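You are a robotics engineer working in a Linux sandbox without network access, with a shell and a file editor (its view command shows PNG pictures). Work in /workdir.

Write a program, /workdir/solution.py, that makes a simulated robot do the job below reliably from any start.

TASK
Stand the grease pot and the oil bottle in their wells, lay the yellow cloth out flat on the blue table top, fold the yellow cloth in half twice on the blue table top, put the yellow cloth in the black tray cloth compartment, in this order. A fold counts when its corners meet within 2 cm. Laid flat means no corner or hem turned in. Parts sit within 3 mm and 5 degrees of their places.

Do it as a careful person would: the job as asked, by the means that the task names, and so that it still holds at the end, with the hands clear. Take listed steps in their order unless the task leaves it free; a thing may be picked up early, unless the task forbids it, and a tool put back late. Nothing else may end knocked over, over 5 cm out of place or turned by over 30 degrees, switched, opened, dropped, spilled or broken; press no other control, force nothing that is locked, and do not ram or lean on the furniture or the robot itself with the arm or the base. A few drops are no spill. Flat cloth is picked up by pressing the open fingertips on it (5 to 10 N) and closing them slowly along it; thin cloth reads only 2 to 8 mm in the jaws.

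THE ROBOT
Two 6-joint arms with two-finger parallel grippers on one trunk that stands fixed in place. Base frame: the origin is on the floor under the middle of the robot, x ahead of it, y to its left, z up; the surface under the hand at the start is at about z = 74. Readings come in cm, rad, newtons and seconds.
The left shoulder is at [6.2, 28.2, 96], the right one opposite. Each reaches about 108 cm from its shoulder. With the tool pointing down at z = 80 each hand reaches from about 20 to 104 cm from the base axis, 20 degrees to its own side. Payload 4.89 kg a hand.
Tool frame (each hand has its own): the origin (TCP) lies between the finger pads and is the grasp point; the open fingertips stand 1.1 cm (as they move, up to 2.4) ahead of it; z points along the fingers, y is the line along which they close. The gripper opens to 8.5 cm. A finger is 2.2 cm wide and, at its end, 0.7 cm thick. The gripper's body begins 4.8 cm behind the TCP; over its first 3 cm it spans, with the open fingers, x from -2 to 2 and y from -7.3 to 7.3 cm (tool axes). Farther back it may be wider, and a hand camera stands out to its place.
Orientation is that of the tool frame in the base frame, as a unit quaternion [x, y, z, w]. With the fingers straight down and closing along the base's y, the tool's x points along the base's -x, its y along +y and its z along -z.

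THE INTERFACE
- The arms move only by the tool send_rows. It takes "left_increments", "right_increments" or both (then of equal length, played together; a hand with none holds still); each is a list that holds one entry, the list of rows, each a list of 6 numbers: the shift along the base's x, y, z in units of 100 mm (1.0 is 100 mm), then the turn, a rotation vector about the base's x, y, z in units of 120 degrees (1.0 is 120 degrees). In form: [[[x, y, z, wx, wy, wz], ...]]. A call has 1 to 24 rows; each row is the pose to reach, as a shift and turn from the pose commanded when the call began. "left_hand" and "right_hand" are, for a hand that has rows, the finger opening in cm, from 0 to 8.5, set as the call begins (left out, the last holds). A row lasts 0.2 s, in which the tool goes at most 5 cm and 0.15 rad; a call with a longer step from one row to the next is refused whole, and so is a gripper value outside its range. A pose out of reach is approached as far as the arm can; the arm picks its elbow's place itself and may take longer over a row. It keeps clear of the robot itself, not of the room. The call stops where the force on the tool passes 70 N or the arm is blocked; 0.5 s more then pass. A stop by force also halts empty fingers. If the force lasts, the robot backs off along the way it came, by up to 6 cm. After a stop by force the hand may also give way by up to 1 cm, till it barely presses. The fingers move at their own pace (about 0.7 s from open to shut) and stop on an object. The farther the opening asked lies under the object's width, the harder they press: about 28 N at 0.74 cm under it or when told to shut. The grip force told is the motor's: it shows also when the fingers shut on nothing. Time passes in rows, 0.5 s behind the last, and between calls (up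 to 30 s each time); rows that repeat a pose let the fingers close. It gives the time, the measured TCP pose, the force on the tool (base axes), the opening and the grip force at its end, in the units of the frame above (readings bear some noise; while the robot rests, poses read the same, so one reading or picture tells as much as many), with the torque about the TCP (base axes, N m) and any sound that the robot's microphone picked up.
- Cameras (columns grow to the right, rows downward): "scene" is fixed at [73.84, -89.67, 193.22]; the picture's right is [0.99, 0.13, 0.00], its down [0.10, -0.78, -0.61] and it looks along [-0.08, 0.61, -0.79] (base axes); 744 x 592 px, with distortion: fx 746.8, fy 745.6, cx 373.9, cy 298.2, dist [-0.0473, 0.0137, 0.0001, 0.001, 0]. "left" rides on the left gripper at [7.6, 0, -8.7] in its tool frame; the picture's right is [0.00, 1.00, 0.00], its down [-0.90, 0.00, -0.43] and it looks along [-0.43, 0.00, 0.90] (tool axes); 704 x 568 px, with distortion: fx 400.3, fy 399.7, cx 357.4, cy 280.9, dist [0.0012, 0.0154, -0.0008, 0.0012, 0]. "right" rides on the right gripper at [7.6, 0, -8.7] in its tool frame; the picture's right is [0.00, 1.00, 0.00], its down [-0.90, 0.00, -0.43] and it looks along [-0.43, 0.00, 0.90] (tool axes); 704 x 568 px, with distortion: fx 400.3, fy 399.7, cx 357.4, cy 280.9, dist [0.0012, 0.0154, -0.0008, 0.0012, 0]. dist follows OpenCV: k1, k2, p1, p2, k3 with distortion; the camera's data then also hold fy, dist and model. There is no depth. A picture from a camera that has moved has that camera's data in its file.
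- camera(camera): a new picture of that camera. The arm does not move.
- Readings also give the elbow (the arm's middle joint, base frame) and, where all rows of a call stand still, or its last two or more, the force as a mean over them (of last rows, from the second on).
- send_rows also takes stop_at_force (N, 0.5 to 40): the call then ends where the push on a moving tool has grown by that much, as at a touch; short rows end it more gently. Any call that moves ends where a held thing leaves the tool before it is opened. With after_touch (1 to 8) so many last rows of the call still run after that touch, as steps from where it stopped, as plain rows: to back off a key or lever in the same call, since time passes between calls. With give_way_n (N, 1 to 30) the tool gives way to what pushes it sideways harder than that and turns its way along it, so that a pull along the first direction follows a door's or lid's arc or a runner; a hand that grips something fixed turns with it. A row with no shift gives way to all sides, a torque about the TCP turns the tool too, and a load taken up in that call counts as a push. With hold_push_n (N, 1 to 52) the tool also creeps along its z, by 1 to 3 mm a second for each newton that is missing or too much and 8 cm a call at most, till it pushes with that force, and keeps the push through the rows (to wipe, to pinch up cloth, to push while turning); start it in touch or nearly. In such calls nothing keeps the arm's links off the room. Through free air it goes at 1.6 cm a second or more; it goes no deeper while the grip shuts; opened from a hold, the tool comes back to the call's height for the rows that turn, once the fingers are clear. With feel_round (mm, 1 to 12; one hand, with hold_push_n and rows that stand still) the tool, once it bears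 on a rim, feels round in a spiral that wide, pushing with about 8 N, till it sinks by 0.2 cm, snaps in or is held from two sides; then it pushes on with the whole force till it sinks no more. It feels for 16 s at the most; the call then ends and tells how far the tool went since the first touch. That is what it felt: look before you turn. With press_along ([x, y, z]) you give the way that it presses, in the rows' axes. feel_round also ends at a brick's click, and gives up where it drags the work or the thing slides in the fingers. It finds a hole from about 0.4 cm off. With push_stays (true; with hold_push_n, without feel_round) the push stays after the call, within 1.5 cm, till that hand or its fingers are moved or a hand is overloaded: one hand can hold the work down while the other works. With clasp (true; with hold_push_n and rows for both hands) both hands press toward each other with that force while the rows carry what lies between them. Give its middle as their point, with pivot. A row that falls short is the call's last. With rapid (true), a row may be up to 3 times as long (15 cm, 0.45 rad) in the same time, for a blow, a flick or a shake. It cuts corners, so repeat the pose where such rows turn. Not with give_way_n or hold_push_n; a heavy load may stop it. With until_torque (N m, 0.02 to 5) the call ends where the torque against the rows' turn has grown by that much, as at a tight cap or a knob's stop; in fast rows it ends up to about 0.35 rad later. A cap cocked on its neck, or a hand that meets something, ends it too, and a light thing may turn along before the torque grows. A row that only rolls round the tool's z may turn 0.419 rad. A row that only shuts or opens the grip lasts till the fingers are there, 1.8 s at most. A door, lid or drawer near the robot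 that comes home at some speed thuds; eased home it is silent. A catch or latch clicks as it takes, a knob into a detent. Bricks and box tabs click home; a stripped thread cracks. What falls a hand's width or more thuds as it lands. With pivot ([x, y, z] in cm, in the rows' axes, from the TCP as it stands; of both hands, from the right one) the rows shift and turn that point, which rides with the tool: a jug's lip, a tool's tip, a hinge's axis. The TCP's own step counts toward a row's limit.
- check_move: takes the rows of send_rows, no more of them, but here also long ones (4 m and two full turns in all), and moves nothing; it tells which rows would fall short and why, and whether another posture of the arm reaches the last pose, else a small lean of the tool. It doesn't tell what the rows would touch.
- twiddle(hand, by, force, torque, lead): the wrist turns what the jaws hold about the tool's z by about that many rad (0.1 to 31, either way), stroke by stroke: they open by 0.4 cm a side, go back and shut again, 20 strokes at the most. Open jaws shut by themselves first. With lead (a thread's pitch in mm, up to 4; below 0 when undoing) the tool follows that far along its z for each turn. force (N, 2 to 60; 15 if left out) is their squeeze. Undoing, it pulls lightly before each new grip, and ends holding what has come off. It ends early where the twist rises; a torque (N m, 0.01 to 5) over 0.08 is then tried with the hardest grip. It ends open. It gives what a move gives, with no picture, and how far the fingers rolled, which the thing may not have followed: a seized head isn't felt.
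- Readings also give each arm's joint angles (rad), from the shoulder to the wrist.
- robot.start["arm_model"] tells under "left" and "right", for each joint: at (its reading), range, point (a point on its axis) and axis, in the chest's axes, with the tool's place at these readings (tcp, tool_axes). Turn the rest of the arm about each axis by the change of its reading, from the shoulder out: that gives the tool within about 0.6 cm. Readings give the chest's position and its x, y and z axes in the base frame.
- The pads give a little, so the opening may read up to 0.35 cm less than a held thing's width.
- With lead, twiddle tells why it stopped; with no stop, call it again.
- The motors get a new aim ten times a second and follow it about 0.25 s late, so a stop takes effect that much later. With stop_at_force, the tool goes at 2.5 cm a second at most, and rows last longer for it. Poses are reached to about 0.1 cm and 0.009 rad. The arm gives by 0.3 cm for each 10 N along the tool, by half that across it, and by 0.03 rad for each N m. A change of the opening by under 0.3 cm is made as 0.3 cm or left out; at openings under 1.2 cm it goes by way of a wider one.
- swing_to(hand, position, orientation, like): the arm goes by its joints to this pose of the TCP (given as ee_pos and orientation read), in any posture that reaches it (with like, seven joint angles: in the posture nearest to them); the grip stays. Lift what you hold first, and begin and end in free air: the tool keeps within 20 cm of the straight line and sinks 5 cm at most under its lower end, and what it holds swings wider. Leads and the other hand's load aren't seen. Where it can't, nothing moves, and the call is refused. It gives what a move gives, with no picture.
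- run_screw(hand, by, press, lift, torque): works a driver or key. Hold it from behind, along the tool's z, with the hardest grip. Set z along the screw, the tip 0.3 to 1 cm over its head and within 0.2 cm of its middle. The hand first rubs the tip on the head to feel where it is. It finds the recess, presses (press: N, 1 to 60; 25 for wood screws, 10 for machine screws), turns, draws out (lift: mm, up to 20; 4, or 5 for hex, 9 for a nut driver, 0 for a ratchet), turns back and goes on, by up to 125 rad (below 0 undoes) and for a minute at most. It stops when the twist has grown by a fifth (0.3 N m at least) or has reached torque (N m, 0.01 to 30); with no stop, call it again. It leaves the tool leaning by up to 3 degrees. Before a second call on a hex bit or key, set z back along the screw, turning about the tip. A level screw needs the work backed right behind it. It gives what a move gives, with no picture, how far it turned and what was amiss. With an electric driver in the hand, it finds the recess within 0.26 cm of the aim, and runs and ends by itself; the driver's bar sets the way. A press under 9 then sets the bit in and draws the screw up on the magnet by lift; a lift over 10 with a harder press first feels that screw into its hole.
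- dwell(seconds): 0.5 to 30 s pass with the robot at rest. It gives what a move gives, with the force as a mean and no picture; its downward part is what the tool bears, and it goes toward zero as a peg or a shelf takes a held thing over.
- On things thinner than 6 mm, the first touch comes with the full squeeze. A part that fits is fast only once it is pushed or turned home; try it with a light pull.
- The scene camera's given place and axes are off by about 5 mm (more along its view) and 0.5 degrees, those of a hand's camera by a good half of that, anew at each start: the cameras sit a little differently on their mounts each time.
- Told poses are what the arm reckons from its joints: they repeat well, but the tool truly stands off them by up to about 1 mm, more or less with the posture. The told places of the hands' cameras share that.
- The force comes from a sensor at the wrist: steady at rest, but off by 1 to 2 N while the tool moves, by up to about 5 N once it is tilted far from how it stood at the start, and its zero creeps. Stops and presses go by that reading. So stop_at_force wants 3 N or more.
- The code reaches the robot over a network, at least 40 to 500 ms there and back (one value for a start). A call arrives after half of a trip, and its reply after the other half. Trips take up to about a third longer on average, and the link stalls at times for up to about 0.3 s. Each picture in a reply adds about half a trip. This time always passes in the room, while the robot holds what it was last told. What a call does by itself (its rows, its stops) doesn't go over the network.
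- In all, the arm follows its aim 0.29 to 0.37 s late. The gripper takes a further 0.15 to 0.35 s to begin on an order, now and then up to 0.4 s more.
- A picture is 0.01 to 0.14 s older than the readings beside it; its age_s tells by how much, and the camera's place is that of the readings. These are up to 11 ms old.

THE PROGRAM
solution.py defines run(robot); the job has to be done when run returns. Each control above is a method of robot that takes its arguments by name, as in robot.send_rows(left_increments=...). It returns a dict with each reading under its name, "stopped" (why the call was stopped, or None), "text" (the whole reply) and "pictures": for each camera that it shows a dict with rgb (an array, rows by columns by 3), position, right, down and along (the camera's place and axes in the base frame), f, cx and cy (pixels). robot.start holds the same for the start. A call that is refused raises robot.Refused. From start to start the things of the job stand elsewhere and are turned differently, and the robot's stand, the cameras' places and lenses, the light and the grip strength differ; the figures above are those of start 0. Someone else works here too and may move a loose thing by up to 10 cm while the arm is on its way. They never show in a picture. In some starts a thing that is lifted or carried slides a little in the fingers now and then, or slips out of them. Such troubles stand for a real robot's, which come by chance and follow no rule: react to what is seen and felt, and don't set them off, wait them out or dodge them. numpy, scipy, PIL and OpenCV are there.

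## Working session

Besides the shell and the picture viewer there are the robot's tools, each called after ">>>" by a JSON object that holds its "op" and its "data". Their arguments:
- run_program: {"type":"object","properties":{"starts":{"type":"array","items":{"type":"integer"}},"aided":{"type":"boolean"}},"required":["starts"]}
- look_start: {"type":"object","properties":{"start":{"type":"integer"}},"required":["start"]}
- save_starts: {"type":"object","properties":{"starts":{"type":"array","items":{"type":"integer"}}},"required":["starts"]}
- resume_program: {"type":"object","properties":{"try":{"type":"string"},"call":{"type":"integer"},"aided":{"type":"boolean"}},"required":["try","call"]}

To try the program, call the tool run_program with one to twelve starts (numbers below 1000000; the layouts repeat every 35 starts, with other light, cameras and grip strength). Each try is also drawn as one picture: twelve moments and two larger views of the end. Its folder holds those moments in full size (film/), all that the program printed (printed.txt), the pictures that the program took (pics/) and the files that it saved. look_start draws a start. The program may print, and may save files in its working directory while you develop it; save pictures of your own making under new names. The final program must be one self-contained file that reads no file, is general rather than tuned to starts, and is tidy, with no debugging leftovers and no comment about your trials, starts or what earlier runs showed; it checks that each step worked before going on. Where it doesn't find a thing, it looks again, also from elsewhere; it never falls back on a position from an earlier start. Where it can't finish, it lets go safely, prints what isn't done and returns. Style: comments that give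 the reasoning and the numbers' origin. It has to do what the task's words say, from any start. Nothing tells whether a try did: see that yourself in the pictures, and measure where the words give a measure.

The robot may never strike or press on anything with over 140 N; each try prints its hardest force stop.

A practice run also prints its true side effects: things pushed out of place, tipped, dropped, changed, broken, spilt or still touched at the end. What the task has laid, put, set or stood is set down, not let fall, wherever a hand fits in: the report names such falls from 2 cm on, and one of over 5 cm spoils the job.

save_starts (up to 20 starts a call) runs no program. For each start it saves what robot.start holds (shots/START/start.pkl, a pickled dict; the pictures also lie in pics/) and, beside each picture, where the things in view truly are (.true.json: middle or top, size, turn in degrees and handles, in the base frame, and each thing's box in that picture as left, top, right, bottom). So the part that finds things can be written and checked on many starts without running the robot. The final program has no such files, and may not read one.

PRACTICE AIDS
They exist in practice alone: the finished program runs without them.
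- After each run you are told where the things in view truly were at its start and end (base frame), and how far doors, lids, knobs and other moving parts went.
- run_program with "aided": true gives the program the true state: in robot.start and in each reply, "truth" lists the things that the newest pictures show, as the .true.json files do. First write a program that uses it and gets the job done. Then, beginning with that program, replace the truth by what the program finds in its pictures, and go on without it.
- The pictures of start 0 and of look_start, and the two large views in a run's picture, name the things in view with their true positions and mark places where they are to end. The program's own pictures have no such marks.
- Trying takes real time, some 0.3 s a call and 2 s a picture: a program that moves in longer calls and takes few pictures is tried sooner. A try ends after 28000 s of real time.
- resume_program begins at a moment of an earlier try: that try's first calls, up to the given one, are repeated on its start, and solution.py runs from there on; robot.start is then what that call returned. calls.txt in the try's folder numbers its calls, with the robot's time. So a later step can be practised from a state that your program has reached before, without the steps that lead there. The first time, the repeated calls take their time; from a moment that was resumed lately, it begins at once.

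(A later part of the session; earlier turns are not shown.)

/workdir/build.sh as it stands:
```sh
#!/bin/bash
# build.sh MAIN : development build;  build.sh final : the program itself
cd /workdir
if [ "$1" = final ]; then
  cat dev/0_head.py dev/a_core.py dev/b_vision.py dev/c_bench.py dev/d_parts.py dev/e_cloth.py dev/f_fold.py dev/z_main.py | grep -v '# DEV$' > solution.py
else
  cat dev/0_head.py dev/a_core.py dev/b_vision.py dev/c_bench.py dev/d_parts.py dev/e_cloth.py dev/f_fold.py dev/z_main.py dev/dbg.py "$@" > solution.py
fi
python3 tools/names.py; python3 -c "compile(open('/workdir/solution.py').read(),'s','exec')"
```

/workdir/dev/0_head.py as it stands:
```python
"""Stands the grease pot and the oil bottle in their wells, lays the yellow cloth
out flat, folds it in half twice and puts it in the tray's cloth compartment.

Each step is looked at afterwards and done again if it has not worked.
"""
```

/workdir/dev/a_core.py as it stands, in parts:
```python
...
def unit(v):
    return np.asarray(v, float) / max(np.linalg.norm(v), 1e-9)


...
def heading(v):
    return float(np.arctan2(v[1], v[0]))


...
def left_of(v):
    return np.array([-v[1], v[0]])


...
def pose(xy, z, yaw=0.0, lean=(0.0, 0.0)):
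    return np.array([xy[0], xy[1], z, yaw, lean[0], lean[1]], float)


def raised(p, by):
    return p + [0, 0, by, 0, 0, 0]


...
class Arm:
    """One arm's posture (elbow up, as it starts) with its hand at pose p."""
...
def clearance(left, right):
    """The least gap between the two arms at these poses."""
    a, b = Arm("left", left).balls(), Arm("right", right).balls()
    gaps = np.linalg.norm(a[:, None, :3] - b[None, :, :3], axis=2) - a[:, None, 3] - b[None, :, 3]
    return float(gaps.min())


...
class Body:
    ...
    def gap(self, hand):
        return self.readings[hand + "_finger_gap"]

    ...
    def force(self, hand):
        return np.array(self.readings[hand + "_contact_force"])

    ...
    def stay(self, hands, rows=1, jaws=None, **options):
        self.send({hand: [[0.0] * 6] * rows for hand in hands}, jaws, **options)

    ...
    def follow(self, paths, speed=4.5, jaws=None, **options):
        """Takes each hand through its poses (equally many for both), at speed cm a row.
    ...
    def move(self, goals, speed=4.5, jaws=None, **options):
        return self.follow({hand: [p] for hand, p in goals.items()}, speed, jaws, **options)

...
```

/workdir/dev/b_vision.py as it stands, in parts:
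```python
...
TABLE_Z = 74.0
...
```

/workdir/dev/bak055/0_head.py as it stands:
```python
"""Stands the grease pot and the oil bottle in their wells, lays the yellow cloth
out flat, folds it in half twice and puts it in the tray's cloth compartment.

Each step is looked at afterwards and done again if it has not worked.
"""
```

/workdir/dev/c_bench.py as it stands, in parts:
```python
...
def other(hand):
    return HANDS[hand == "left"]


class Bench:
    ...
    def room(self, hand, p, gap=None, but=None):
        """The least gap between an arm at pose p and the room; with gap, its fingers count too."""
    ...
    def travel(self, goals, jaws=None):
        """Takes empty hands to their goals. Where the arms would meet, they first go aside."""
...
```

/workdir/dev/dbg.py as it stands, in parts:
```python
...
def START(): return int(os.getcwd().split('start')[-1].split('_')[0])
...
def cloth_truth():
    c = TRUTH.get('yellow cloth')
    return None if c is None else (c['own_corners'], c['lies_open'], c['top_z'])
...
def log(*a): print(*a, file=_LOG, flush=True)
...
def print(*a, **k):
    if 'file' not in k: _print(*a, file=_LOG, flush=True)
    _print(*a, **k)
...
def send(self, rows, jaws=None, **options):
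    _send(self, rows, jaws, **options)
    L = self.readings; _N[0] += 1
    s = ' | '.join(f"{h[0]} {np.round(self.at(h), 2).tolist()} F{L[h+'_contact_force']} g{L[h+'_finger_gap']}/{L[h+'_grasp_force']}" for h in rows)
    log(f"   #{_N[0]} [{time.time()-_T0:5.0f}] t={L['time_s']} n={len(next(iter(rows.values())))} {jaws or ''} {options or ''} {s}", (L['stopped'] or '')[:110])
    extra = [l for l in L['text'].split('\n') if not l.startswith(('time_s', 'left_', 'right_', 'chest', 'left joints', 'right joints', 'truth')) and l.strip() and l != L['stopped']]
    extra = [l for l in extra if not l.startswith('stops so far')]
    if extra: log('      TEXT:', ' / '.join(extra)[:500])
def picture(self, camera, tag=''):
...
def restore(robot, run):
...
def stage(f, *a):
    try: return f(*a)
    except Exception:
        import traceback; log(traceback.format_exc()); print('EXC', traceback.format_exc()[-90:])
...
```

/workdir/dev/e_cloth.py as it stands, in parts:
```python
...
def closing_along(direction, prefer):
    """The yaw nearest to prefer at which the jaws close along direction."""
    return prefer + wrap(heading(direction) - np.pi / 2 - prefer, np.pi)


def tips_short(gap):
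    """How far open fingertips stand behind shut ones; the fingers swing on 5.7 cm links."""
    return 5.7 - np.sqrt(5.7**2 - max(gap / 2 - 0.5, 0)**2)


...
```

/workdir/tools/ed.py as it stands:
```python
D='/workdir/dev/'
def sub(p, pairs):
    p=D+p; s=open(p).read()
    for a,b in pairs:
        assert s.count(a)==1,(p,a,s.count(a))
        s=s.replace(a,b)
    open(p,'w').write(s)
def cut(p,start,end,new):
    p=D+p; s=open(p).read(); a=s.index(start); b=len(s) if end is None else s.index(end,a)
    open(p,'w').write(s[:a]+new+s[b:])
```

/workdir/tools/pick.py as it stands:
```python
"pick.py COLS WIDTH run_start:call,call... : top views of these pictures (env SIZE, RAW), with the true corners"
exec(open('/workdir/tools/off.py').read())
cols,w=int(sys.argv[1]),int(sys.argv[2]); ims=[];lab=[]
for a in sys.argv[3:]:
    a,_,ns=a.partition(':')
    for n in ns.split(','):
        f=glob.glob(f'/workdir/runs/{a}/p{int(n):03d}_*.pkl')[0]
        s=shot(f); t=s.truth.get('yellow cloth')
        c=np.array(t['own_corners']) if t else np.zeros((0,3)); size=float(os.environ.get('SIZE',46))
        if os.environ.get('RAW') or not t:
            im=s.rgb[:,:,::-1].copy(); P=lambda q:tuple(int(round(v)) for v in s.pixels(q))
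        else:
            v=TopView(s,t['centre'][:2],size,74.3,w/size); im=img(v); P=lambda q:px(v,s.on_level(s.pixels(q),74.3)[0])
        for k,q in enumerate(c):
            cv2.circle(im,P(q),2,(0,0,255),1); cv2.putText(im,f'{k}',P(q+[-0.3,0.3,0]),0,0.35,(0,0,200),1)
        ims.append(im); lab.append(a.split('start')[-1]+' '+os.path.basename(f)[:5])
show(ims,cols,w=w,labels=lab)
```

```bash
cd /workdir; grep -vE "^ *(File|raise|try|return|if not|bench|stack|Traceback|\^)" runs/056_start711/log.txt | cut -c1-330 | head -20
```

```text
   #1 PIC right x ([[40.1, -31.6, 74.5], [40.8, -31.0, 75.9], [41.7, -30.1, 76.1], [40.8, -31.5, 74.1]], 0.25, 76.5)
STACK start 3d 2.7 xy 2.2 [(0, [-0.8, -0.6, 0.4]), (1, [-0.1, 0.1, 1.8]), (2, [0.9, 0.9, 2.0]), (3, [-0.1, -0.4, 0.0])]
   #2 [  620] t=407.6 n=8 {'right': 8.5}  r [44.52, -27.41, 78.85, 0.79, -0.0, 0.0] F[1.2, -1.2, -0.6] g8.48/0.0 | l [35.03, 52.0, 112.01, 0.3, -0.0, -0.0] F[-0.3, -0.2, 0.4] g2.52/0.1 
   #3 PIC right close ([[40.1, -31.6, 74.5], [40.8, -31.0, 75.9], [41.7, -30.1, 76.1], [40.8, -31.5, 74.1]], 0.25, 76.5)
   #4 [  622] t=410.1 n=7 {'right': 8.5}  r [40.97, -30.98, 82.91, 0.79, 0.36, 0.36] F[0.8, -2.0, -1.3] g8.48/0.1 | l [35.02, 51.99, 112.02, 0.3, -0.0, -0.0] F[-0.3, 0.2, 0.6] g2.52/0.2 
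   #5 PIC right close ([[40.1, -31.6, 74.5], [40.8, -31.0, 75.9], [41.7, -30.1, 76.1], [40.8, -31.5, 74.1]], 0.25, 76.5)
   #6 [  625] t=412.6 n=9 {'right': 8.5}  r [40.92, -31.0, 85.98, 0.09, 0.48, 0.04] F[0.7, -0.5, 0.5] g8.48/0.1 | l [34.99, 52.02, 112.01, 0.3, -0.0, 0.0] F[-0.6, 0.4, -0.1] g2.52/0.0 
      TEXT: right hand out of reach, approached as far as the arm can: row 8 (row 8: the arm would meet the robot's body; short by 0.1 cm and 0.087 rad)
   #7 [  625] t=413.5 n=2 {'right': 8.5}  r [40.92, -31.01, 85.99, 0.09, 0.48, 0.04] F[1.0, -0.5, 0.2] g8.48/0.0 | l [34.99, 52.02, 112.02, 0.3, -0.0, 0.0] F[-0.6, 0.4, -0.4] g2.52/0.1 
      TEXT: right hand out of reach, approached as far as the arm can: row 1 (row 1: the arm would meet the robot's body; short by 1.6 cm and 0.052 rad)
                ~^^^^
                    ~~~~~~~~^^^^^^^^^^^^^^^^^^^^^^^^^^^^^^^^^^^
    ~~~~~~~~~~~~^^^^^^^^^^^^^^^^^^^^^^^^^^^^^^^^^^^^^^^^^^^^^^^^^^^^^^^^^^^^^^^^^^^^^^^^^^^^^^^^^^^^^^^^^^^^^^^^^^^^^^^^^^^^^^^^^^^^
<run_path>.Trouble: an arm is held up on its way

EXC  Trouble("an arm is held up on its way")
<run_path>.Trouble: an arm is held up on its way
```

```bash
cd /workdir; ls runs/057_start702 | tr '\n' ' '; RAW=1 python3 tools/pick.py 3 600 056_start711:3,5 057_start702:3
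```

```text
calls.txt film film.png log.txt p001_right_x.pkl p003_right_close.pkl pics printed.txt solution.py 
```

View /workdir/tmp/m.jpg

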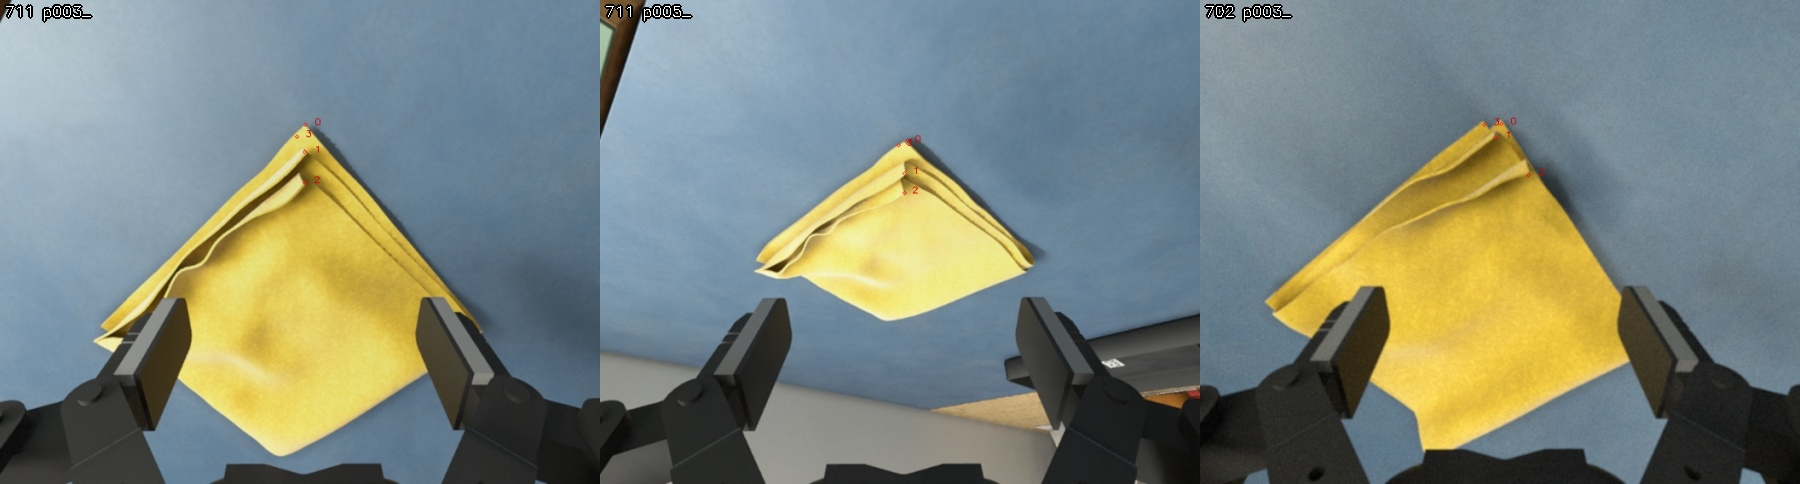

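```bash
cd /workdir; cat > dev/r15.py <<'EOF'
def own(): return np.array(cloth_truth()[0])
def note(body, hand, tag):
    body.picture(hand, tag); c = own(); log('C', tag, [(c[k] - [*DEV['o'], 74.1]).round(1).tolist() for k in DEV['order']], 'tip z', round(body.at(hand)[2] + tips_short(body.gap(hand)) - 74, 2), body.force(hand))
def gentle(bench, hand, out, aside, span, inside, bends, top, reopen=False):
    body = bench.body; yaw = closing_along(out, 0)
    def at(outer, gap, z): return pose(outer - gap / 2 * out, TABLE_Z + z - tips_short(gap), yaw)
    for bend in bends:
        c = own(); tip = c[top, :2] + (c[top, 2] - 74.6) * 0.6 * out - 0.9 * aside
        bench.travel({hand: at(tip - 4.5 * out, span, 3)}, {hand: span})
        body.follow({hand: [at(tip - 4.5 * out, span, 0.8), at(tip - (inside + 0.3) * out, span, 0.8)]}, speed=1)
        note(body, hand, 'stroked')
        tip = tip + ((own()[top, :2] - tip) @ out) * out
        body.move({hand: at(tip - inside * out, span, 0.8)})
        body.move({hand: at(tip - inside * out, span, -0.5)}, speed=0.5, stop_at_force=4)
        body.send({hand: [[*map(float, -bend / 2 * out / 10), 0, 0, 0, 0]] * 3}, hold_push_n=5)
        body.stay([hand], 3, {hand: span - bend}, hold_push_n=5)
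        note(body, hand, 'tent')
        if reopen:
            body.stay([hand], 3, {hand: span}, hold_push_n=5)
        body.move({hand: raised(body.at(hand), 5)}, speed=2)
        note(body, hand, f'after{bend}')
def main(robot):
    run_ = {711: '055_start711', 702: '055_start702'}[START()]
    bench = restore(robot, run_); DEV['order'] = [0, 1, 2, 3]; body = bench.body
    body.picture('right', 'x'); DEV['o'] = own()[3, :2]; note(body, 'right', 'start')
    out = {711: unit([-0.05, -1]), 702: unit([0.22, -1])}[START()]
    gentle(bench, 'right', out, -left_of(out), 2.8, 0.45, (1.0, 1.3), 2)
def run(robot): stage(main, robot)
EOF
./build.sh dev/r15.py
```

```text
undefined []
unused ['_picture']
```

>>> {"op": "resume_program", "data": {"try": "055_start711", "call": 239, "aided": true}}

```text
start 711: the program ran to its end; ended at 428 s after 23 calls; force stops 0; side effects: none; picture: runs/058_start711/film.png
truly, at the start (base frame, cm): grease pot middle [67.3, 18.1, 76.7], turned 108.0 degrees; oil bottle middle [72.5, 3.3, 78.2], turned 86.0 degrees; yellow cloth middle [48.1, -2.5, 76.3], its own corners [[56.7, -6.7, 74.3], [48.3, -1.7, 74.1], [49.0, 3.0, 75.7], [45.9, -14.2, 74.1]], 24% lying open; blue table top top [59.8, -6.3, 74.0], turned 90.0 degrees; black tray middle [43.8, 17.2, 75.5], turned -90.0 degrees; red tape gun middle [45.2, 49.4, 76.9], turned 10.0 degrees
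truly, at the end (base frame, cm): grease pot middle [32.7, 19.1, 77.1], turned 110.0 degrees; oil bottle middle [32.7, 13.3, 78.6], turned 82.0 degrees; yellow cloth middle [48.4, -25.8, 74.7], its own corners [[40.2, -31.3, 74.2], [40.8, -32.0, 74.5], [41.7, -36.6, 74.4], [40.9, -31.1, 74.1]], 26% lying open; blue table top top [59.8, -6.3, 74.0], turned 90.0 degrees; black tray cloth compartment top [47.0, 17.2, 74.4], turned 90.0 degrees; copper choke middle [54.5, -53.5, 75.8], turned -90.0 degrees; copper choke middle [61.5, -53.5, 75.8], turned -90.0 degrees; brush clip middle [54.5, -59.7, 75.5], turned -90.0 degrees; motor brush middle [61.5, -59.7, 75.7], turned -90.0 degrees; thumb nut middle [69.0, -53.5, 76.3], turned -90.0 degrees; motor parts board middle [62.0, -63.0, 75.3], turned -90.0 degrees; thumb nut middle [69.0, -59.5, 76.3], turned -90.0 degrees; red tape gun middle [45.2, 49.4, 76.9], turned 10.0 degrees; bearing cap middle [68.8, -65.5, 75.6], turned -90.0 degrees; brown carton right bottom flap middle [33.3, 70.0, 74.5], turned to -0.0 degrees (shut 90.0, open 0.0); brown carton right wall middle [41.8, 70.0, 74.5], turned to 2.0 degrees (shut 90.0, open 0.0)
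truly, parts that move: brown carton right bottom flap turns from 90 (shut) to 0 (open) degrees: -0 at the start, -0 to -0 on the way, -0 at the end; brown carton right wall turns from 90 (shut) to 0 (open) degrees: 2 at the start, 2 to 2 on the way, 2 at the end; brown carton back bottom flap turns from 90 (shut) to 0 (open) degrees: 0 at the start, 0 to 0 on the way, 0 at the end
```

```bash
cd /workdir; d=$(ls -d runs/* | tail -1); grep -E "^(C |EXC|.*Error)" $d/log.txt; grep -E '^   #' $d/log.txt | cut -c1-24 | tail -22 | tr '\n' ' '
```

```text
C start [[-0.7, -0.1, 0.4], [0.0, 0.5, 1.8], [0.9, 1.4, 2.0], [0.0, 0.0, 0.0]] tip z 28.21 [ 1.8 -1.1 -1.2]
C stroked [[-0.7, -0.1, 0.2], [-0.1, -0.5, 1.2], [0.8, -0.4, 1.3], [0.0, 0.0, 0.0]] tip z 0.78 [ 0.2 -0.2  0. ]
C tent [[-0.6, 0.6, 0.1], [0.0, 0.1, 0.1], [1.0, 0.3, 0.2], [0.1, 0.7, 0.0]] tip z 0.41 [ 0.6 -1.7  5.6]
C after1.0 [[-0.6, 0.1, 0.1], [0.0, -0.3, 1.0], [0.8, 0.0, 1.2], [0.0, 0.3, 0.0]] tip z 4.96 [ 1.  -0.7 -0.7]
C stroked [[-0.6, 0.0, 0.1], [0.0, -0.6, 0.3], [0.9, -2.9, 0.3], [0.1, 0.1, 0.0]] tip z 0.73 [ 1.  -0.2 -0.8]
C tent [[-0.6, 0.3, 0.0], [0.0, -0.4, 0.1], [1.1, -5.6, 0.4], [0.1, 0.4, -0.1]] tip z 0.38 [2.1 1.2 6.2]
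C after1.3 [[-0.6, 0.2, 0.1], [0.0, -0.5, 0.4], [0.9, -5.1, 0.3], [0.1, 0.4, 0.0]] tip z 5.19 [ 1.1 -0.8 -1.7]
   #1 PIC right x ([[40.    #2 PIC right start ([    #3 [    4] t=407.5 n=    #4 [    8] t=409.4 n=    #5 PIC right stroked     #6 [   11] t=410.5 n=    #7 [   13] t=411.7 n=    #8 [   17] t=413.1 n=    #9 [   23] t=415.4 n=    #10 PIC right tent ([    #11 [   27] t=416.9 n    #12 PIC right after1.    #13 [   29] t=418.8 n    #14 [   31] t=420.9 n    #15 PIC right stroked    #16 [   35] t=422.0 n    #17 [   37] t=423.3 n    #18 [   39] t=424.6 n    #19 [   43] t=426.5 n    #20 PIC right tent ([    #21 [   47] t=428.0 n    #22 PIC right after1. 
```

```bash
cd /workdir; RAW=1 python3 tools/pick.py 3 600 058_start711:5,10,12,15,20,22
```

```text
(no output)
```

View /workdir/tmp/m.jpg

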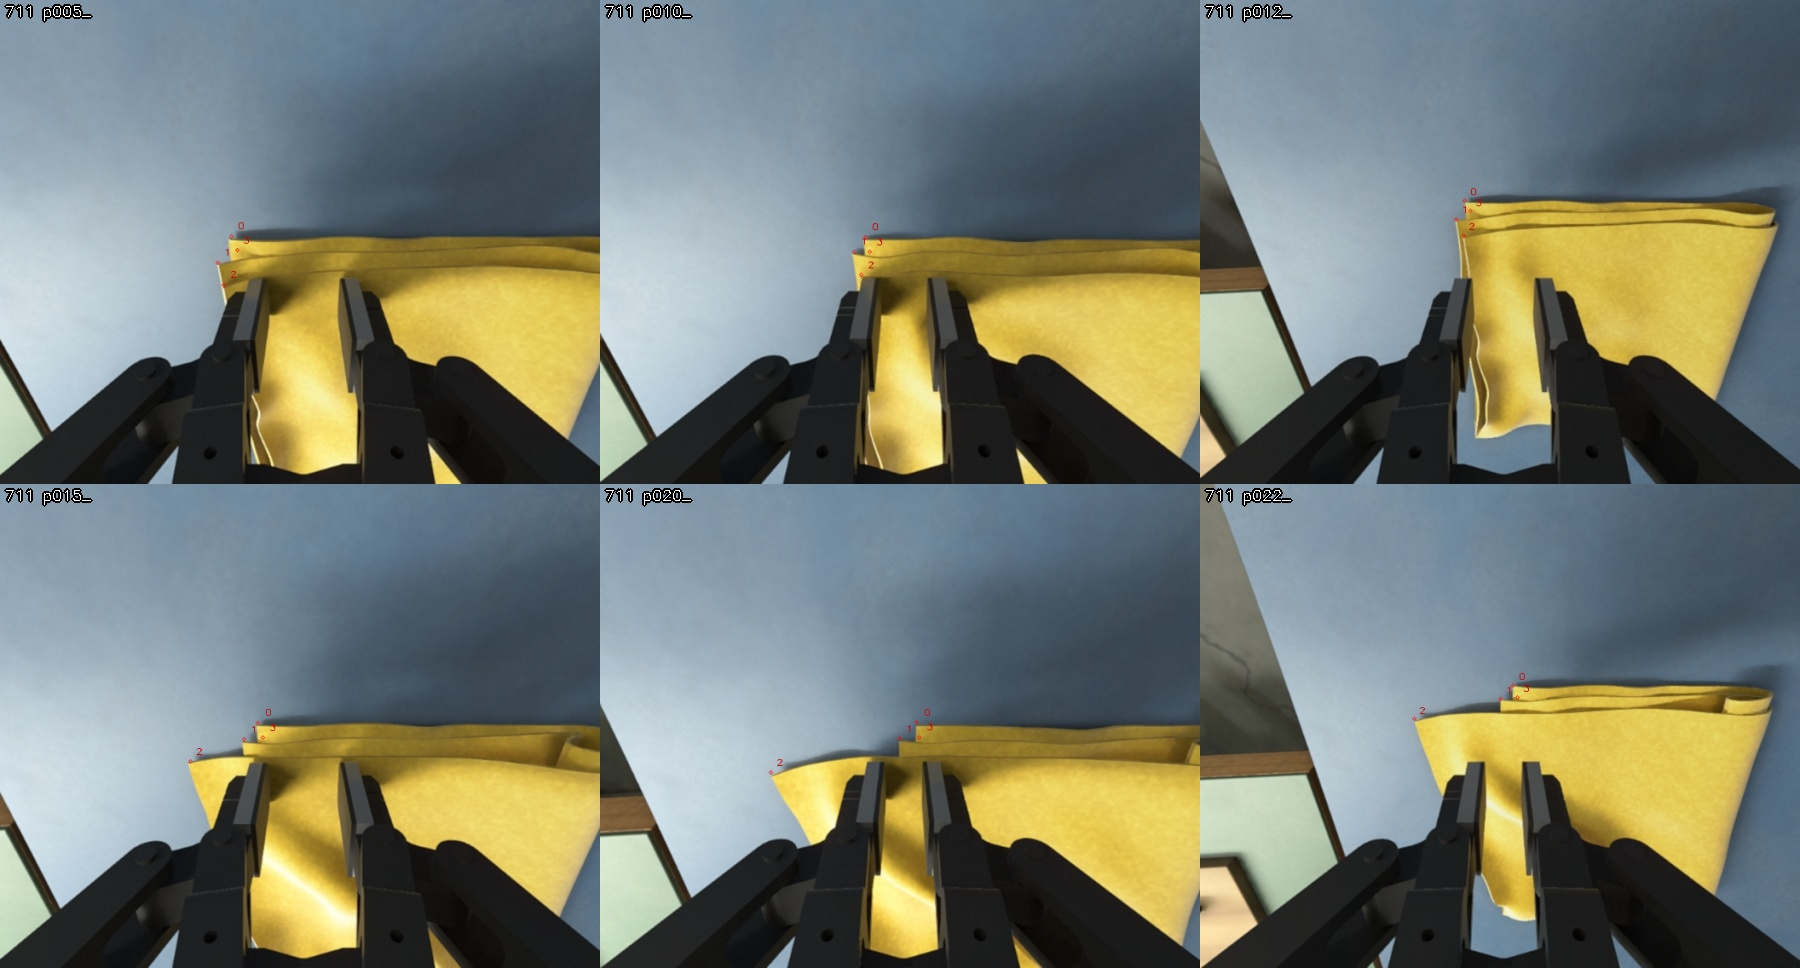

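```bash
cd /workdir; cat > dev/r15.py <<'EOF'
def own(): return np.array(cloth_truth()[0])
def note(body, hand, tag):
    body.picture(hand, tag); c = own(); log('C', tag, [(c[k] - [*DEV['o'], 74.1]).round(1).tolist() for k in DEV['order']], body.force('left'), body.force('right'))
def pinned(bench, hand, out, aside, top, plan):
    body = bench.body; yaw = closing_along(out, 0); pinner = other(hand)
    def at(outer, gap, z): return pose(outer - gap / 2 * out, TABLE_Z + z - tips_short(gap), yaw)
    edge = DEV['o'] + (((own()[top, :2] - DEV['o']) @ aside) - 1.0) * aside
    pin = pose(edge - 9.5 * out - 0.5 * aside, TABLE_Z, heading(out), 0.6 * out)
    log('C clear', clearance(pin, at(edge - 5 * out, 1.4, 0)), bench.room(pinner, pin), Arm(pinner, pin).fits)
    bench.travel({pinner: raised(pin, 3), hand: at(edge - 5 * out, 1.4, 3)}, {pinner: 1.5, hand: 1.4})
    body.move({pinner: raised(pin, -0.5)}, speed=0.5, stop_at_force=8)
    for step in plan:
        if step[0] == 'stroke':
            body.move({hand: at(edge - 5 * out, 1.4, 3)}, jaws={hand: 1.4})
            body.move({hand: at(edge - 5 * out, 1.4, -0.5)}, speed=0.5, stop_at_force=3)
            body.move({hand: body.at(hand) + [*(step[2] * out), 0, 0, 0, 0]}, speed=0.6, hold_push_n=step[1])
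        else:
            _, span, inside, bend, sym = step
            c = own(); tip = edge + ((c[top, :2] - edge) @ out + 0.2 * (c[top, 2] - 74.5)) * out
            body.move({hand: at(tip - inside * out, span, 3)}, jaws={hand: span})
            body.move({hand: at(tip - inside * out, span, -0.5)}, speed=0.5, stop_at_force=5)
            body.send({hand: [[*map(float, -(0 if sym else bend / 2) * out / 10), 0, 0, 0, 0]] * 4}, {hand: span - bend}, hold_push_n=5)
        note(body, hand, 'down')
        body.move({hand: raised(body.at(hand), 4)}, speed=2)
        note(body, hand, str(step))
def main(robot):
    run_ = {711: '055_start711', 702: '055_start702'}[START()]
    bench = restore(robot, run_); DEV['order'] = [0, 1, 2, 3]; body = bench.body
    body.picture('right', 'x'); DEV['o'] = own()[3, :2]; note(body, 'right', 'start')
    out = {711: unit([-0.05, -1]), 702: unit([0.22, -1])}[START()]
    pinned(bench, 'right', out, -left_of(out), 2, [('stroke', 3, 5.5), ('tent', 2.8, 0.55, 0.8, False), ('tent', 3.6, 0.55, 1.3, False)])
def run(robot): stage(main, robot)
EOF
./build.sh dev/r15.py
```

```text
undefined []
unused ['_picture']
```

>>> {"op": "resume_program", "data": {"try": "055_start711", "call": 239, "aided": true}}

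```text
start 711: the program ran to its end; ended at 437 s after 25 calls; force stops 0; side effects: kit cloth is still touched; picture: runs/059_start711/film.png
truly, at the start (base frame, cm): grease pot middle [67.3, 18.1, 76.7], turned 108.0 degrees; oil bottle middle [72.5, 3.3, 78.2], turned 86.0 degrees; yellow cloth middle [48.1, -2.5, 76.3], its own corners [[56.7, -6.7, 74.3], [48.3, -1.7, 74.1], [49.0, 3.0, 75.7], [45.9, -14.2, 74.1]], 24% lying open; blue table top top [59.8, -6.3, 74.0], turned 90.0 degrees; black tray middle [43.8, 17.2, 75.5], turned -90.0 degrees; red tape gun middle [45.2, 49.4, 76.9], turned 10.0 degrees
truly, at the end (base frame, cm): grease pot middle [32.7, 19.1, 77.1], turned 110.0 degrees; oil bottle middle [32.7, 13.3, 78.6], turned 82.0 degrees; yellow cloth middle [48.5, -24.7, 74.5], its own corners [[40.3, -31.8, 74.3], [41.0, -32.2, 75.2], [41.5, -31.3, 74.9], [41.0, -31.7, 74.1]], 25% lying open; blue table top top [59.8, -6.3, 74.0], turned 90.0 degrees; black tray cloth compartment top [47.0, 17.2, 74.4], turned 90.0 degrees; copper choke middle [54.5, -53.5, 75.8], turned -90.0 degrees; copper choke middle [61.5, -53.5, 75.8], turned -90.0 degrees; brush clip middle [54.5, -59.7, 75.5], turned -90.0 degrees; thumb nut middle [69.0, -53.5, 76.3], turned -90.0 degrees; motor brush middle [61.5, -59.7, 75.7], turned -90.0 degrees; black tray middle [43.8, 17.2, 75.5], turned -90.0 degrees; motor parts board middle [62.0, -63.0, 75.3], turned -90.0 degrees; thumb nut middle [69.0, -59.5, 76.3], turned -90.0 degrees
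truly, parts that move: brown carton right bottom flap turns from 90 (shut) to 0 (open) degrees: -0 at the start, -0 to -0 on the way, -0 at the end; brown carton right wall turns from 90 (shut) to 0 (open) degrees: 2 at the start, 2 to 2 on the way, 2 at the end; brown carton back bottom flap turns from 90 (shut) to 0 (open) degrees: 0 at the start, 0 to 0 on the way, 0 at the end
```

>>> {"op": "resume_program", "data": {"try": "055_start702", "call": 248, "aided": true}}

```text
start 702: the program ran to its end; ended at 534 s after 25 calls; force stops 0; side effects: kit cloth is still touched; picture: runs/060_start702/film.png
truly, at the start (base frame, cm): grease pot middle [66.8, 8.3, 76.7], turned 87.0 degrees; oil bottle middle [67.5, 16.1, 78.2], turned 106.0 degrees; yellow cloth middle [50.1, -7.8, 75.9], its own corners [[59.5, -8.3, 74.1], [49.8, -6.9, 74.1], [48.3, 2.7, 75.3], [47.6, -21.0, 74.1]], 27% lying open; blue table top top [54.8, -1.3, 74.0], turned 90.0 degrees; black tray cloth compartment top [42.0, 22.2, 74.4], turned 90.0 degrees; black tray middle [38.8, 22.2, 75.5], turned -90.0 degrees; thumb nut middle [64.0, -48.5, 76.3], turned -90.0 degrees; copper choke middle [56.5, -48.5, 75.8], turned -90.0 degrees
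truly, at the end (base frame, cm): grease pot middle [27.7, 24.0, 77.1], turned 83.0 degrees; oil bottle middle [27.7, 18.2, 78.6], turned 102.0 degrees; yellow cloth middle [47.1, -21.8, 74.6], its own corners [[39.8, -29.4, 74.2], [40.1, -29.1, 75.9], [38.4, -26.9, 75.5], [40.5, -29.8, 74.1]], 25% lying open; blue table top top [54.8, -1.3, 74.0], turned 90.0 degrees; black tray cloth compartment top [42.1, 22.2, 74.4], turned 90.0 degrees; copper choke middle [49.5, -48.5, 75.8], turned -90.0 degrees; copper choke middle [56.5, -48.5, 75.8], turned -90.0 degrees; brush clip middle [49.5, -54.7, 75.5], turned -90.0 degrees; thumb nut middle [64.0, -48.5, 76.3], turned -90.0 degrees; motor brush middle [56.5, -54.7, 75.7], turned -90.0 degrees; black tray middle [38.8, 22.2, 75.5], turned -90.0 degrees; motor bearing middle [49.5, -61.0, 75.3], turned -90.0 degrees; motor parts board middle [57.0, -58.0, 75.3], turned -90.0 degrees; thumb nut middle [64.0, -54.5, 76.3], turned -90.0 degrees; motor brush middle [56.5, -60.5, 75.7], turned -90.0 degrees; bearing cap middle [63.8, -60.5, 75.6], turned -90.0 degrees
```

```bash
cd /workdir; for d in $(ls -d runs/* | tail -2); do echo $d; grep -E "^(C |EXC|.*Error)" $d/log.txt; done
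```

```text
runs/059_start711
C start [[-0.7, -0.1, 0.4], [0.0, 0.5, 1.8], [0.9, 1.4, 2.0], [0.0, 0.0, 0.0]] [-1.2  0.2 -0.4] [ 1.8 -1.1 -1.2]
C clear -0.6696191694122815 2.9365449233503256 True
C down [[-0.6, -0.5, 0.1], [0.1, -1.2, 0.1], [1.0, -1.1, 0.2], [0.1, -0.4, 0.0]] [ 1.9 -1.1  0.6] [1.  2.9 4.7]
C ('stroke', 3, 5.5) [[-0.6, -0.5, 0.2], [0.0, -0.9, 1.1], [0.9, -0.5, 1.5], [0.1, -0.4, 0.0]] [ 1.7 -0.4  0.5] [ 1.1 -0.7 -1.1]
C down [[-0.6, 0.2, 0.1], [0.0, -0.4, 0.1], [0.8, 0.0, 0.2], [0.1, 0.3, 0.0]] [ 1.5 -0.1  0.7] [ 0.1 -1.9  2.8]
C ('tent', 2.8, 0.55, 0.8, False) [[-0.6, -0.3, 0.2], [0.1, -0.8, 1.1], [0.7, -0.2, 1.3], [0.1, -0.2, 0.0]] [1.8 0.  1. ] [ 0.2 -0.9 -1.6]
C down [[-0.5, 0.4, 0.0], [0.3, -0.2, 0.5], [0.8, 0.9, 0.2], [0.2, 0.5, -0.1]] [ 1.6 -0.5  0.4] [ 1.6 -2.7  5.9]
C ('tent', 3.6, 0.55, 1.3, False) [[-0.5, -0.3, 0.2], [0.2, -0.7, 1.1], [0.7, 0.2, 0.8], [0.2, -0.2, 0.0]] [ 1.9 -0.4  0.4] [ 0.9 -0.6 -1.2]
runs/060_start702
C start [[-0.6, 0.5, 0.1], [-0.2, 0.6, 1.8], [-0.1, 2.7, 1.9], [0.0, 0.0, 0.0]] [ 0.2 -0.5  0.1] [ 0.5 -0.5 -0.5]
C clear -0.6696191694122797 2.9365449233503256 True
C down [[1.3, -4.7, 0.2], [1.8, -4.4, 1.8], [0.9, -2.8, 1.8], [2.0, -5.1, 0.0]] [ 0.5 -1.4 -0.3] [-0.4  2.1  4. ]
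C ('stroke', 3, 5.5) [[1.4, -4.7, 0.2], [1.9, -4.5, 1.8], [1.1, -2.8, 2.0], [2.1, -5.1, 0.0]] [ 0.1 -1.6 -0.4] [ 0.4 -0.5 -0.1]
C down [[1.4, -4.7, 0.2], [1.7, -4.1, 1.8], [0.3, -1.6, 0.4], [2.1, -5.1, 0.0]] [-0.1 -1.2  0.2] [ 0.6 -0.7  4.3]
C ('tent', 2.8, 0.55, 0.8, False) [[1.4, -4.7, 0.2], [1.7, -4.4, 1.7], [0.2, -2.4, 1.3], [2.1, -5.1, 0.0]] [ 0.1 -1.1  0.2] [ 0.4  0.2 -0.4]
C down [[1.1, -3.9, 0.2], [1.5, -3.5, 1.9], [-0.3, -1.5, 0.2], [1.8, -4.4, 0.0]] [ 0.2 -1.2  0.2] [ 0.6 -2.2  5.7]
C ('tent', 3.6, 0.55, 1.3, False) [[1.3, -4.4, 0.1], [1.6, -4.1, 1.8], [-0.1, -1.9, 1.4], [2.0, -4.8, 0.0]] [ 0.4 -1.  -0.2] [ 0.2 -0.2 -0.4]
```

```bash
cd /workdir; python3 - <<'EOF'
exec(open('tools/ed.py').read())
sub('dev/r15.py',[("speed=0.5, stop_at_force=8)\n","speed=0.5, stop_at_force=4)\n    body.stay([pinner], 2, hold_push_n=10, push_stays=True, press_along=[0, 0, -1])\n"),("edge - 9.5 * out","edge - 10.5 * out")])
EOF
./build.sh dev/r15.py
```

```text
undefined []
unused ['_picture']
Traceback (most recent call last):
  File "<stdin>", line 2, in <module>
  File "<string>", line 3, in sub
FileNotFoundError: [Errno 2] No such file or directory: '/workdir/dev/dev/r15.py'
```

>>> {"op": "resume_program", "data": {"try": "055_start702", "call": 248, "aided": true}}

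```text
start 702: the program ran to its end; ended at 534 s after 25 calls; force stops 0; side effects: kit cloth is still touched; picture: runs/061_start702/film.png
truly, at the start (base frame, cm): grease pot middle [66.8, 8.3, 76.7], turned 87.0 degrees; oil bottle middle [67.5, 16.1, 78.2], turned 106.0 degrees; yellow cloth middle [50.1, -7.8, 75.9], its own corners [[59.5, -8.3, 74.1], [49.8, -6.9, 74.1], [48.3, 2.7, 75.3], [47.6, -21.0, 74.1]], 27% lying open; blue table top top [54.8, -1.3, 74.0], turned 90.0 degrees; black tray cloth compartment top [42.0, 22.2, 74.4], turned 90.0 degrees; black tray middle [38.8, 22.2, 75.5], turned -90.0 degrees; thumb nut middle [64.0, -48.5, 76.3], turned -90.0 degrees; copper choke middle [56.5, -48.5, 75.8], turned -90.0 degrees
truly, at the end (base frame, cm): grease pot middle [27.7, 24.0, 77.1], turned 83.0 degrees; oil bottle middle [27.7, 18.2, 78.6], turned 102.0 degrees; yellow cloth middle [47.1, -21.6, 74.5], its own corners [[39.8, -29.2, 74.3], [40.1, -29.1, 75.7], [38.8, -27.3, 75.5], [40.4, -29.5, 74.1]], 26% lying open; blue table top top [54.8, -1.3, 74.0], turned 90.0 degrees; black tray cloth compartment top [42.1, 22.2, 74.4], turned 90.0 degrees; copper choke middle [49.5, -48.5, 75.8], turned -90.0 degrees; copper choke middle [56.5, -48.5, 75.8], turned -90.0 degrees; brush clip middle [49.5, -54.7, 75.5], turned -90.0 degrees; thumb nut middle [64.0, -48.5, 76.3], turned -90.0 degrees; motor brush middle [56.5, -54.7, 75.7], turned -90.0 degrees; black tray middle [38.8, 22.2, 75.5], turned -90.0 degrees; motor bearing middle [49.5, -61.0, 75.3], turned -90.0 degrees; motor parts board middle [57.0, -58.0, 75.3], turned -90.0 degrees; thumb nut middle [64.0, -54.5, 76.3], turned -90.0 degrees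; motor brush middle [56.5, -60.5, 75.7], turned -90.0 degrees; bearing cap middle [63.8, -60.5, 75.6], turned -90.0 degrees
```

```bash
cd /workdir; for d in $(ls -d runs/* | tail -1); do echo $d; grep -E "^(C |EXC|.*Error)" $d/log.txt; grep -E "^   #[4-8] " $d/log.txt | cut -c1-250; done; RAW=1 python3 tools/pick.py 3 500 061_start702:9,11,15,17,21,23 || ls runs/061*
```

```text
runs/061_start702
C start [[-0.6, 0.5, 0.1], [-0.2, 0.6, 1.8], [-0.1, 2.7, 1.9], [0.0, 0.0, 0.0]] [ 0.2 -0.5  0.1] [ 0.5 -0.5 -0.5]
C clear -0.6696191694122797 2.9365449233503256 True
C down [[1.3, -4.5, 0.2], [1.8, -4.3, 1.8], [1.0, -2.8, 1.8], [2.1, -4.8, 0.0]] [ 0.6 -2.   0. ] [0.2 1.7 3.7]
C ('stroke', 3, 5.5) [[1.4, -4.5, 0.2], [1.9, -4.4, 1.8], [1.2, -2.8, 1.9], [2.1, -4.9, 0.0]] [ 0.3 -1.6  0.2] [ 0.4 -0.6 -0.3]
C down [[1.3, -4.3, 0.3], [1.6, -3.9, 1.8], [1.4, -1.9, 0.2], [2.0, -4.7, 0.0]] [ 0.3 -1.6  0.3] [ 0.4 -0.8  4.8]
C ('tent', 2.8, 0.55, 0.8, False) [[1.3, -4.4, 0.2], [1.7, -4.4, 1.7], [0.5, -2.5, 1.6], [2.0, -4.8, 0.0]] [ 0.2 -1.6  0.3] [ 0.6  0.2 -0.7]
C down [[1.1, -3.8, 0.2], [1.5, -3.5, 1.8], [0.1, -1.6, 0.2], [1.8, -4.2, 0.0]] [ 0.3 -1.8  0. ] [ 0.2 -1.7  6.7]
C ('tent', 3.6, 0.55, 1.3, False) [[1.3, -4.2, 0.2], [1.6, -4.1, 1.6], [0.3, -2.3, 1.4], [1.9, -4.5, 0.0]] [ 0.3 -1.5  0.3] [ 0.4  0.  -0.1]
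   #4 [    5] t=499.1 n=9   r [34.88, -51.96, 111.95, -0.3, -0.0, 0.0] F[0.2, 0.3, 0.0] g8.47/0.2 
   #5 [    7] t=503.9 n=19 {'left': 1.5, 'right': 1.4}  l [38.31, -15.31, 77.01, -1.36, 0.13, -0.59] F[0.3, -1.2, -0.1] g1.52/0.0 | r [38.83, -19.1, 77.06, 0.21, 0.0, -0.0] F[0.4, -0.6, 0.6] g1.41/0.1 
   #6 [   10] t=506.3 n=8  {'stop_at_force': 8} l [38.44, -15.35, 74.82, -1.36, 0.13, -0.59] F[0.6, -1.7, 0.9] g1.52/0.1 stopped in row 8 (left hand): the force on the tool changed by as much as was asked (hand on the other arm); t
   #7 [   12] t=507.5 n=1 {'right': 1.4}  r [38.71, -19.1, 76.92, 0.22, 0.0, 0.0] F[2.0, -1.5, -3.2] g1.37/0.1 
   #8 [   17] t=509.9 n=7  {'stop_at_force': 3} r [38.67, -19.09, 74.43, 0.22, 0.0, 0.01] F[-0.6, -0.4, 3.7] g1.41/0.1 stopped in row 7 (right hand): the force on the tool changed by as much as was asked; the commanded pose now l
calls.txt
film
film.png
log.txt
p001_right_x.pkl
p002_right_start.pkl
p010_right_down.pkl
p012_right_('stroke', 3, 5.5).pkl
p016_right_down.pkl
p018_right_('tent', 2.8, 0.55, 0.8, False).pkl
p022_right_down.pkl
p024_right_('tent', 3.6, 0.55, 1.3, False).pkl
pics
printed.txt
solution.pyTraceback (most recent call last):
  File "/workdir/tools/pick.py", line 7, in <module>
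    f=glob.glob(f'/workdir/runs/{a}/p{int(n):03d}_*.pkl')[0]
      ~~~~~~~~~~~~~~~~~~~~~~~~~~~~~~~~~~~~~~~~~~~~~~~~~~~^^^
IndexError: list index out of range
```

```bash
cd /workdir; python3 - <<'EOF'
exec(open('tools/ed.py').read())
sub('r15.py',[("speed=0.5, stop_at_force=8)\n","speed=0.5, stop_at_force=4)\n    body.stay([pinner], 2, hold_push_n=10, push_stays=True, press_along=[0, 0, -1])\n"),("edge - 9.5 * out - 0.5 * aside, TABLE_Z, heading(out), 0.6 * out","edge - 11 * out - 0.5 * aside, TABLE_Z, heading(out), 0.7 * out")])
EOF
./build.sh dev/r15.py; python3 - <<'EOF'
exec(open('/workdir/tools/off.py').read())
out=np.array([0,-1.]); e=np.array([40,-25.])
for back,lean in ((9.5,.6),(10,.7),(11,.7),(10,.8)):
    pin=pose(e-back*out,74,heading(out),lean*out)
    print(back,lean,[round(clearance(pin,raised(pose(e-b*out,74,0,l*out),z)),1) for b,l,z in ((5.7,0,0),(5.7,0,3),(5.7,-.2,3),(2.3,0,0),(2.3,0,4))])
EOF
```

```text
undefined []
unused ['_picture']
9.5 0.6 [-0.7, -0.9, 1.1, 2.6, 2.7]
10 0.7 [0.6, 0.8, 2.7, 3.9, 4.3]
11 0.7 [1.6, 1.7, 3.7, 4.9, 5.3]
10 0.8 [1.4, 1.9, 3.8, 4.7, 5.4]
```

>>> {"op": "resume_program", "data": {"try": "055_start702", "call": 248, "aided": true}}

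```text
start 702: the program ran to its end; ended at 531 s after 24 calls; force stops 0; side effects: none; picture: runs/062_start702/film.png
truly, at the start (base frame, cm): grease pot middle [66.8, 8.3, 76.7], turned 87.0 degrees; oil bottle middle [67.5, 16.1, 78.2], turned 106.0 degrees; yellow cloth middle [50.1, -7.8, 75.9], its own corners [[59.5, -8.3, 74.1], [49.8, -6.9, 74.1], [48.3, 2.7, 75.3], [47.6, -21.0, 74.1]], 27% lying open; blue table top top [54.8, -1.3, 74.0], turned 90.0 degrees; black tray cloth compartment top [42.0, 22.2, 74.4], turned 90.0 degrees; black tray middle [38.8, 22.2, 75.5], turned -90.0 degrees; thumb nut middle [64.0, -48.5, 76.3], turned -90.0 degrees; copper choke middle [56.5, -48.5, 75.8], turned -90.0 degrees
truly, at the end (base frame, cm): grease pot middle [27.7, 24.0, 77.1], turned 83.0 degrees; oil bottle middle [27.7, 18.2, 78.6], turned 102.0 degrees; yellow cloth middle [47.0, -21.5, 74.5], its own corners [[40.0, -29.5, 74.2], [40.3, -29.1, 75.8], [39.1, -27.4, 75.7], [40.7, -29.9, 74.1]], 26% lying open; blue table top top [54.8, -1.3, 74.0], turned 90.0 degrees; black tray cloth compartment top [42.1, 22.2, 74.4], turned 90.0 degrees; copper choke middle [49.5, -48.5, 75.8], turned -90.0 degrees; copper choke middle [56.5, -48.5, 75.8], turned -90.0 degrees; brush clip middle [49.5, -54.7, 75.5], turned -90.0 degrees; thumb nut middle [64.0, -48.5, 76.3], turned -90.0 degrees; black tray middle [38.8, 22.2, 75.5], turned -90.0 degrees; motor brush middle [56.5, -54.7, 75.7], turned -90.0 degrees; motor bearing middle [49.5, -61.0, 75.3], turned -90.0 degrees; motor parts board middle [57.0, -58.0, 75.3], turned -90.0 degrees; thumb nut middle [64.0, -54.5, 76.3], turned -90.0 degrees; motor brush middle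 [56.5, -60.5, 75.7], turned -90.0 degrees; bearing cap middle [63.8, -60.5, 75.6], turned -90.0 degrees
```

```bash
cd /workdir; for d in $(ls -d runs/* | tail -1); do echo $d; grep -E "^(C |EXC|.*Error)" $d/log.txt; grep -E "^   #[6-9] " $d/log.txt | cut -c1-250; done; RAW=1 python3 tools/pick.py 3 500 062_start702:11,13,17,19,23,25 || ls runs/062*
```

```text
runs/062_start702
C start [[-0.6, 0.5, 0.1], [-0.2, 0.6, 1.8], [-0.1, 2.7, 1.9], [0.0, 0.0, 0.0]] [-0.2 -0.5  0.2] [ 0.4 -0.7 -0.4]
C clear 1.5874930148655562 1.5967781525000788 True
C down [[1.6, -4.8, 0.1], [2.1, -4.5, 1.9], [1.4, -3.0, 1.8], [2.3, -5.1, 0.0]] [-0.2  1.2  9.3] [0.2 1.6 3.9]
C ('stroke', 3, 5.5) [[1.7, -4.8, 0.2], [2.1, -4.6, 1.8], [1.5, -2.9, 1.9], [2.3, -5.1, 0.0]] [-0.2  1.9  9.1] [ 0.6 -0.4 -0.5]
C down [[1.6, -4.6, 0.3], [2.0, -4.2, 1.7], [1.7, -2.1, 0.3], [2.3, -5.0, 0.0]] [-0.1  1.3  9.7] [ 0.  -0.7  4.3]
C ('tent', 2.8, 0.55, 0.8, False) [[1.6, -4.7, 0.2], [2.0, -4.4, 1.7], [0.9, -2.5, 1.7], [2.3, -5.0, 0.0]] [0.  1.1 9.3] [ 0.5 -0.5 -0.5]
C down [[1.4, -4.2, 0.2], [1.7, -3.6, 1.9], [0.4, -1.9, 0.2], [2.1, -4.6, 0.0]] [-0.1  1.1  9.3] [ 0.6 -1.2  6.4]
C ('tent', 3.6, 0.55, 1.3, False) [[1.5, -4.5, 0.1], [1.8, -4.1, 1.7], [0.6, -2.4, 1.6], [2.2, -4.9, 0.0]] [-0.1  1.9  9.5] [ 0.2 -0.1 -0.6]
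   #6 [   13] t=504.5 n=1 {'right': 1.4}  r [38.73, -19.11, 76.99, 0.22, 0.0, 0.0] F[0.3, -0.5, 0.3] g1.41/0.1 
   #7 [   17] t=506.9 n=8  {'stop_at_force': 3} r [38.72, -19.1, 74.46, 0.21, 0.0, 0.0] F[-0.2, -0.5, 3.2] g1.41/0.1 stopped in row 8 (right hand): the force on the tool changed by as much as was asked; the commanded pose now l
   #8 [   25] t=509.9 n=10  {'hold_push_n': 3} r [39.92, -24.4, 74.45, 0.22, 0.0, -0.0] F[0.2, 1.6, 3.9] g1.41/0.0 
   #9 PIC right down ([[40.1, -29.8, 74.2], [40.6, -29.5, 76.0], [39.9, -28.0, 75.9], [40.8, -30.1, 74.1]], 0.25, 76.5)
calls.txt
film
film.png
log.txt
p001_right_x.pkl
p002_right_start.pkl
p009_right_down.pkl
p011_right_('stroke', 3, 5.5).pkl
p015_right_down.pkl
p017_right_('tent', 2.8, 0.55, 0.8, False).pkl
p021_right_down.pkl
p023_right_('tent', 3.6, 0.55, 1.3, False).pkl
pics
printed.txt
solution.pyTraceback (most recent call last):
  File "/workdir/tools/pick.py", line 7, in <module>
    f=glob.glob(f'/workdir/runs/{a}/p{int(n):03d}_*.pkl')[0]
      ~~~~~~~~~~~~~~~~~~~~~~~~~~~~~~~~~~~~~~~~~~~~~~~~~~~^^^
IndexError: list index out of range
```

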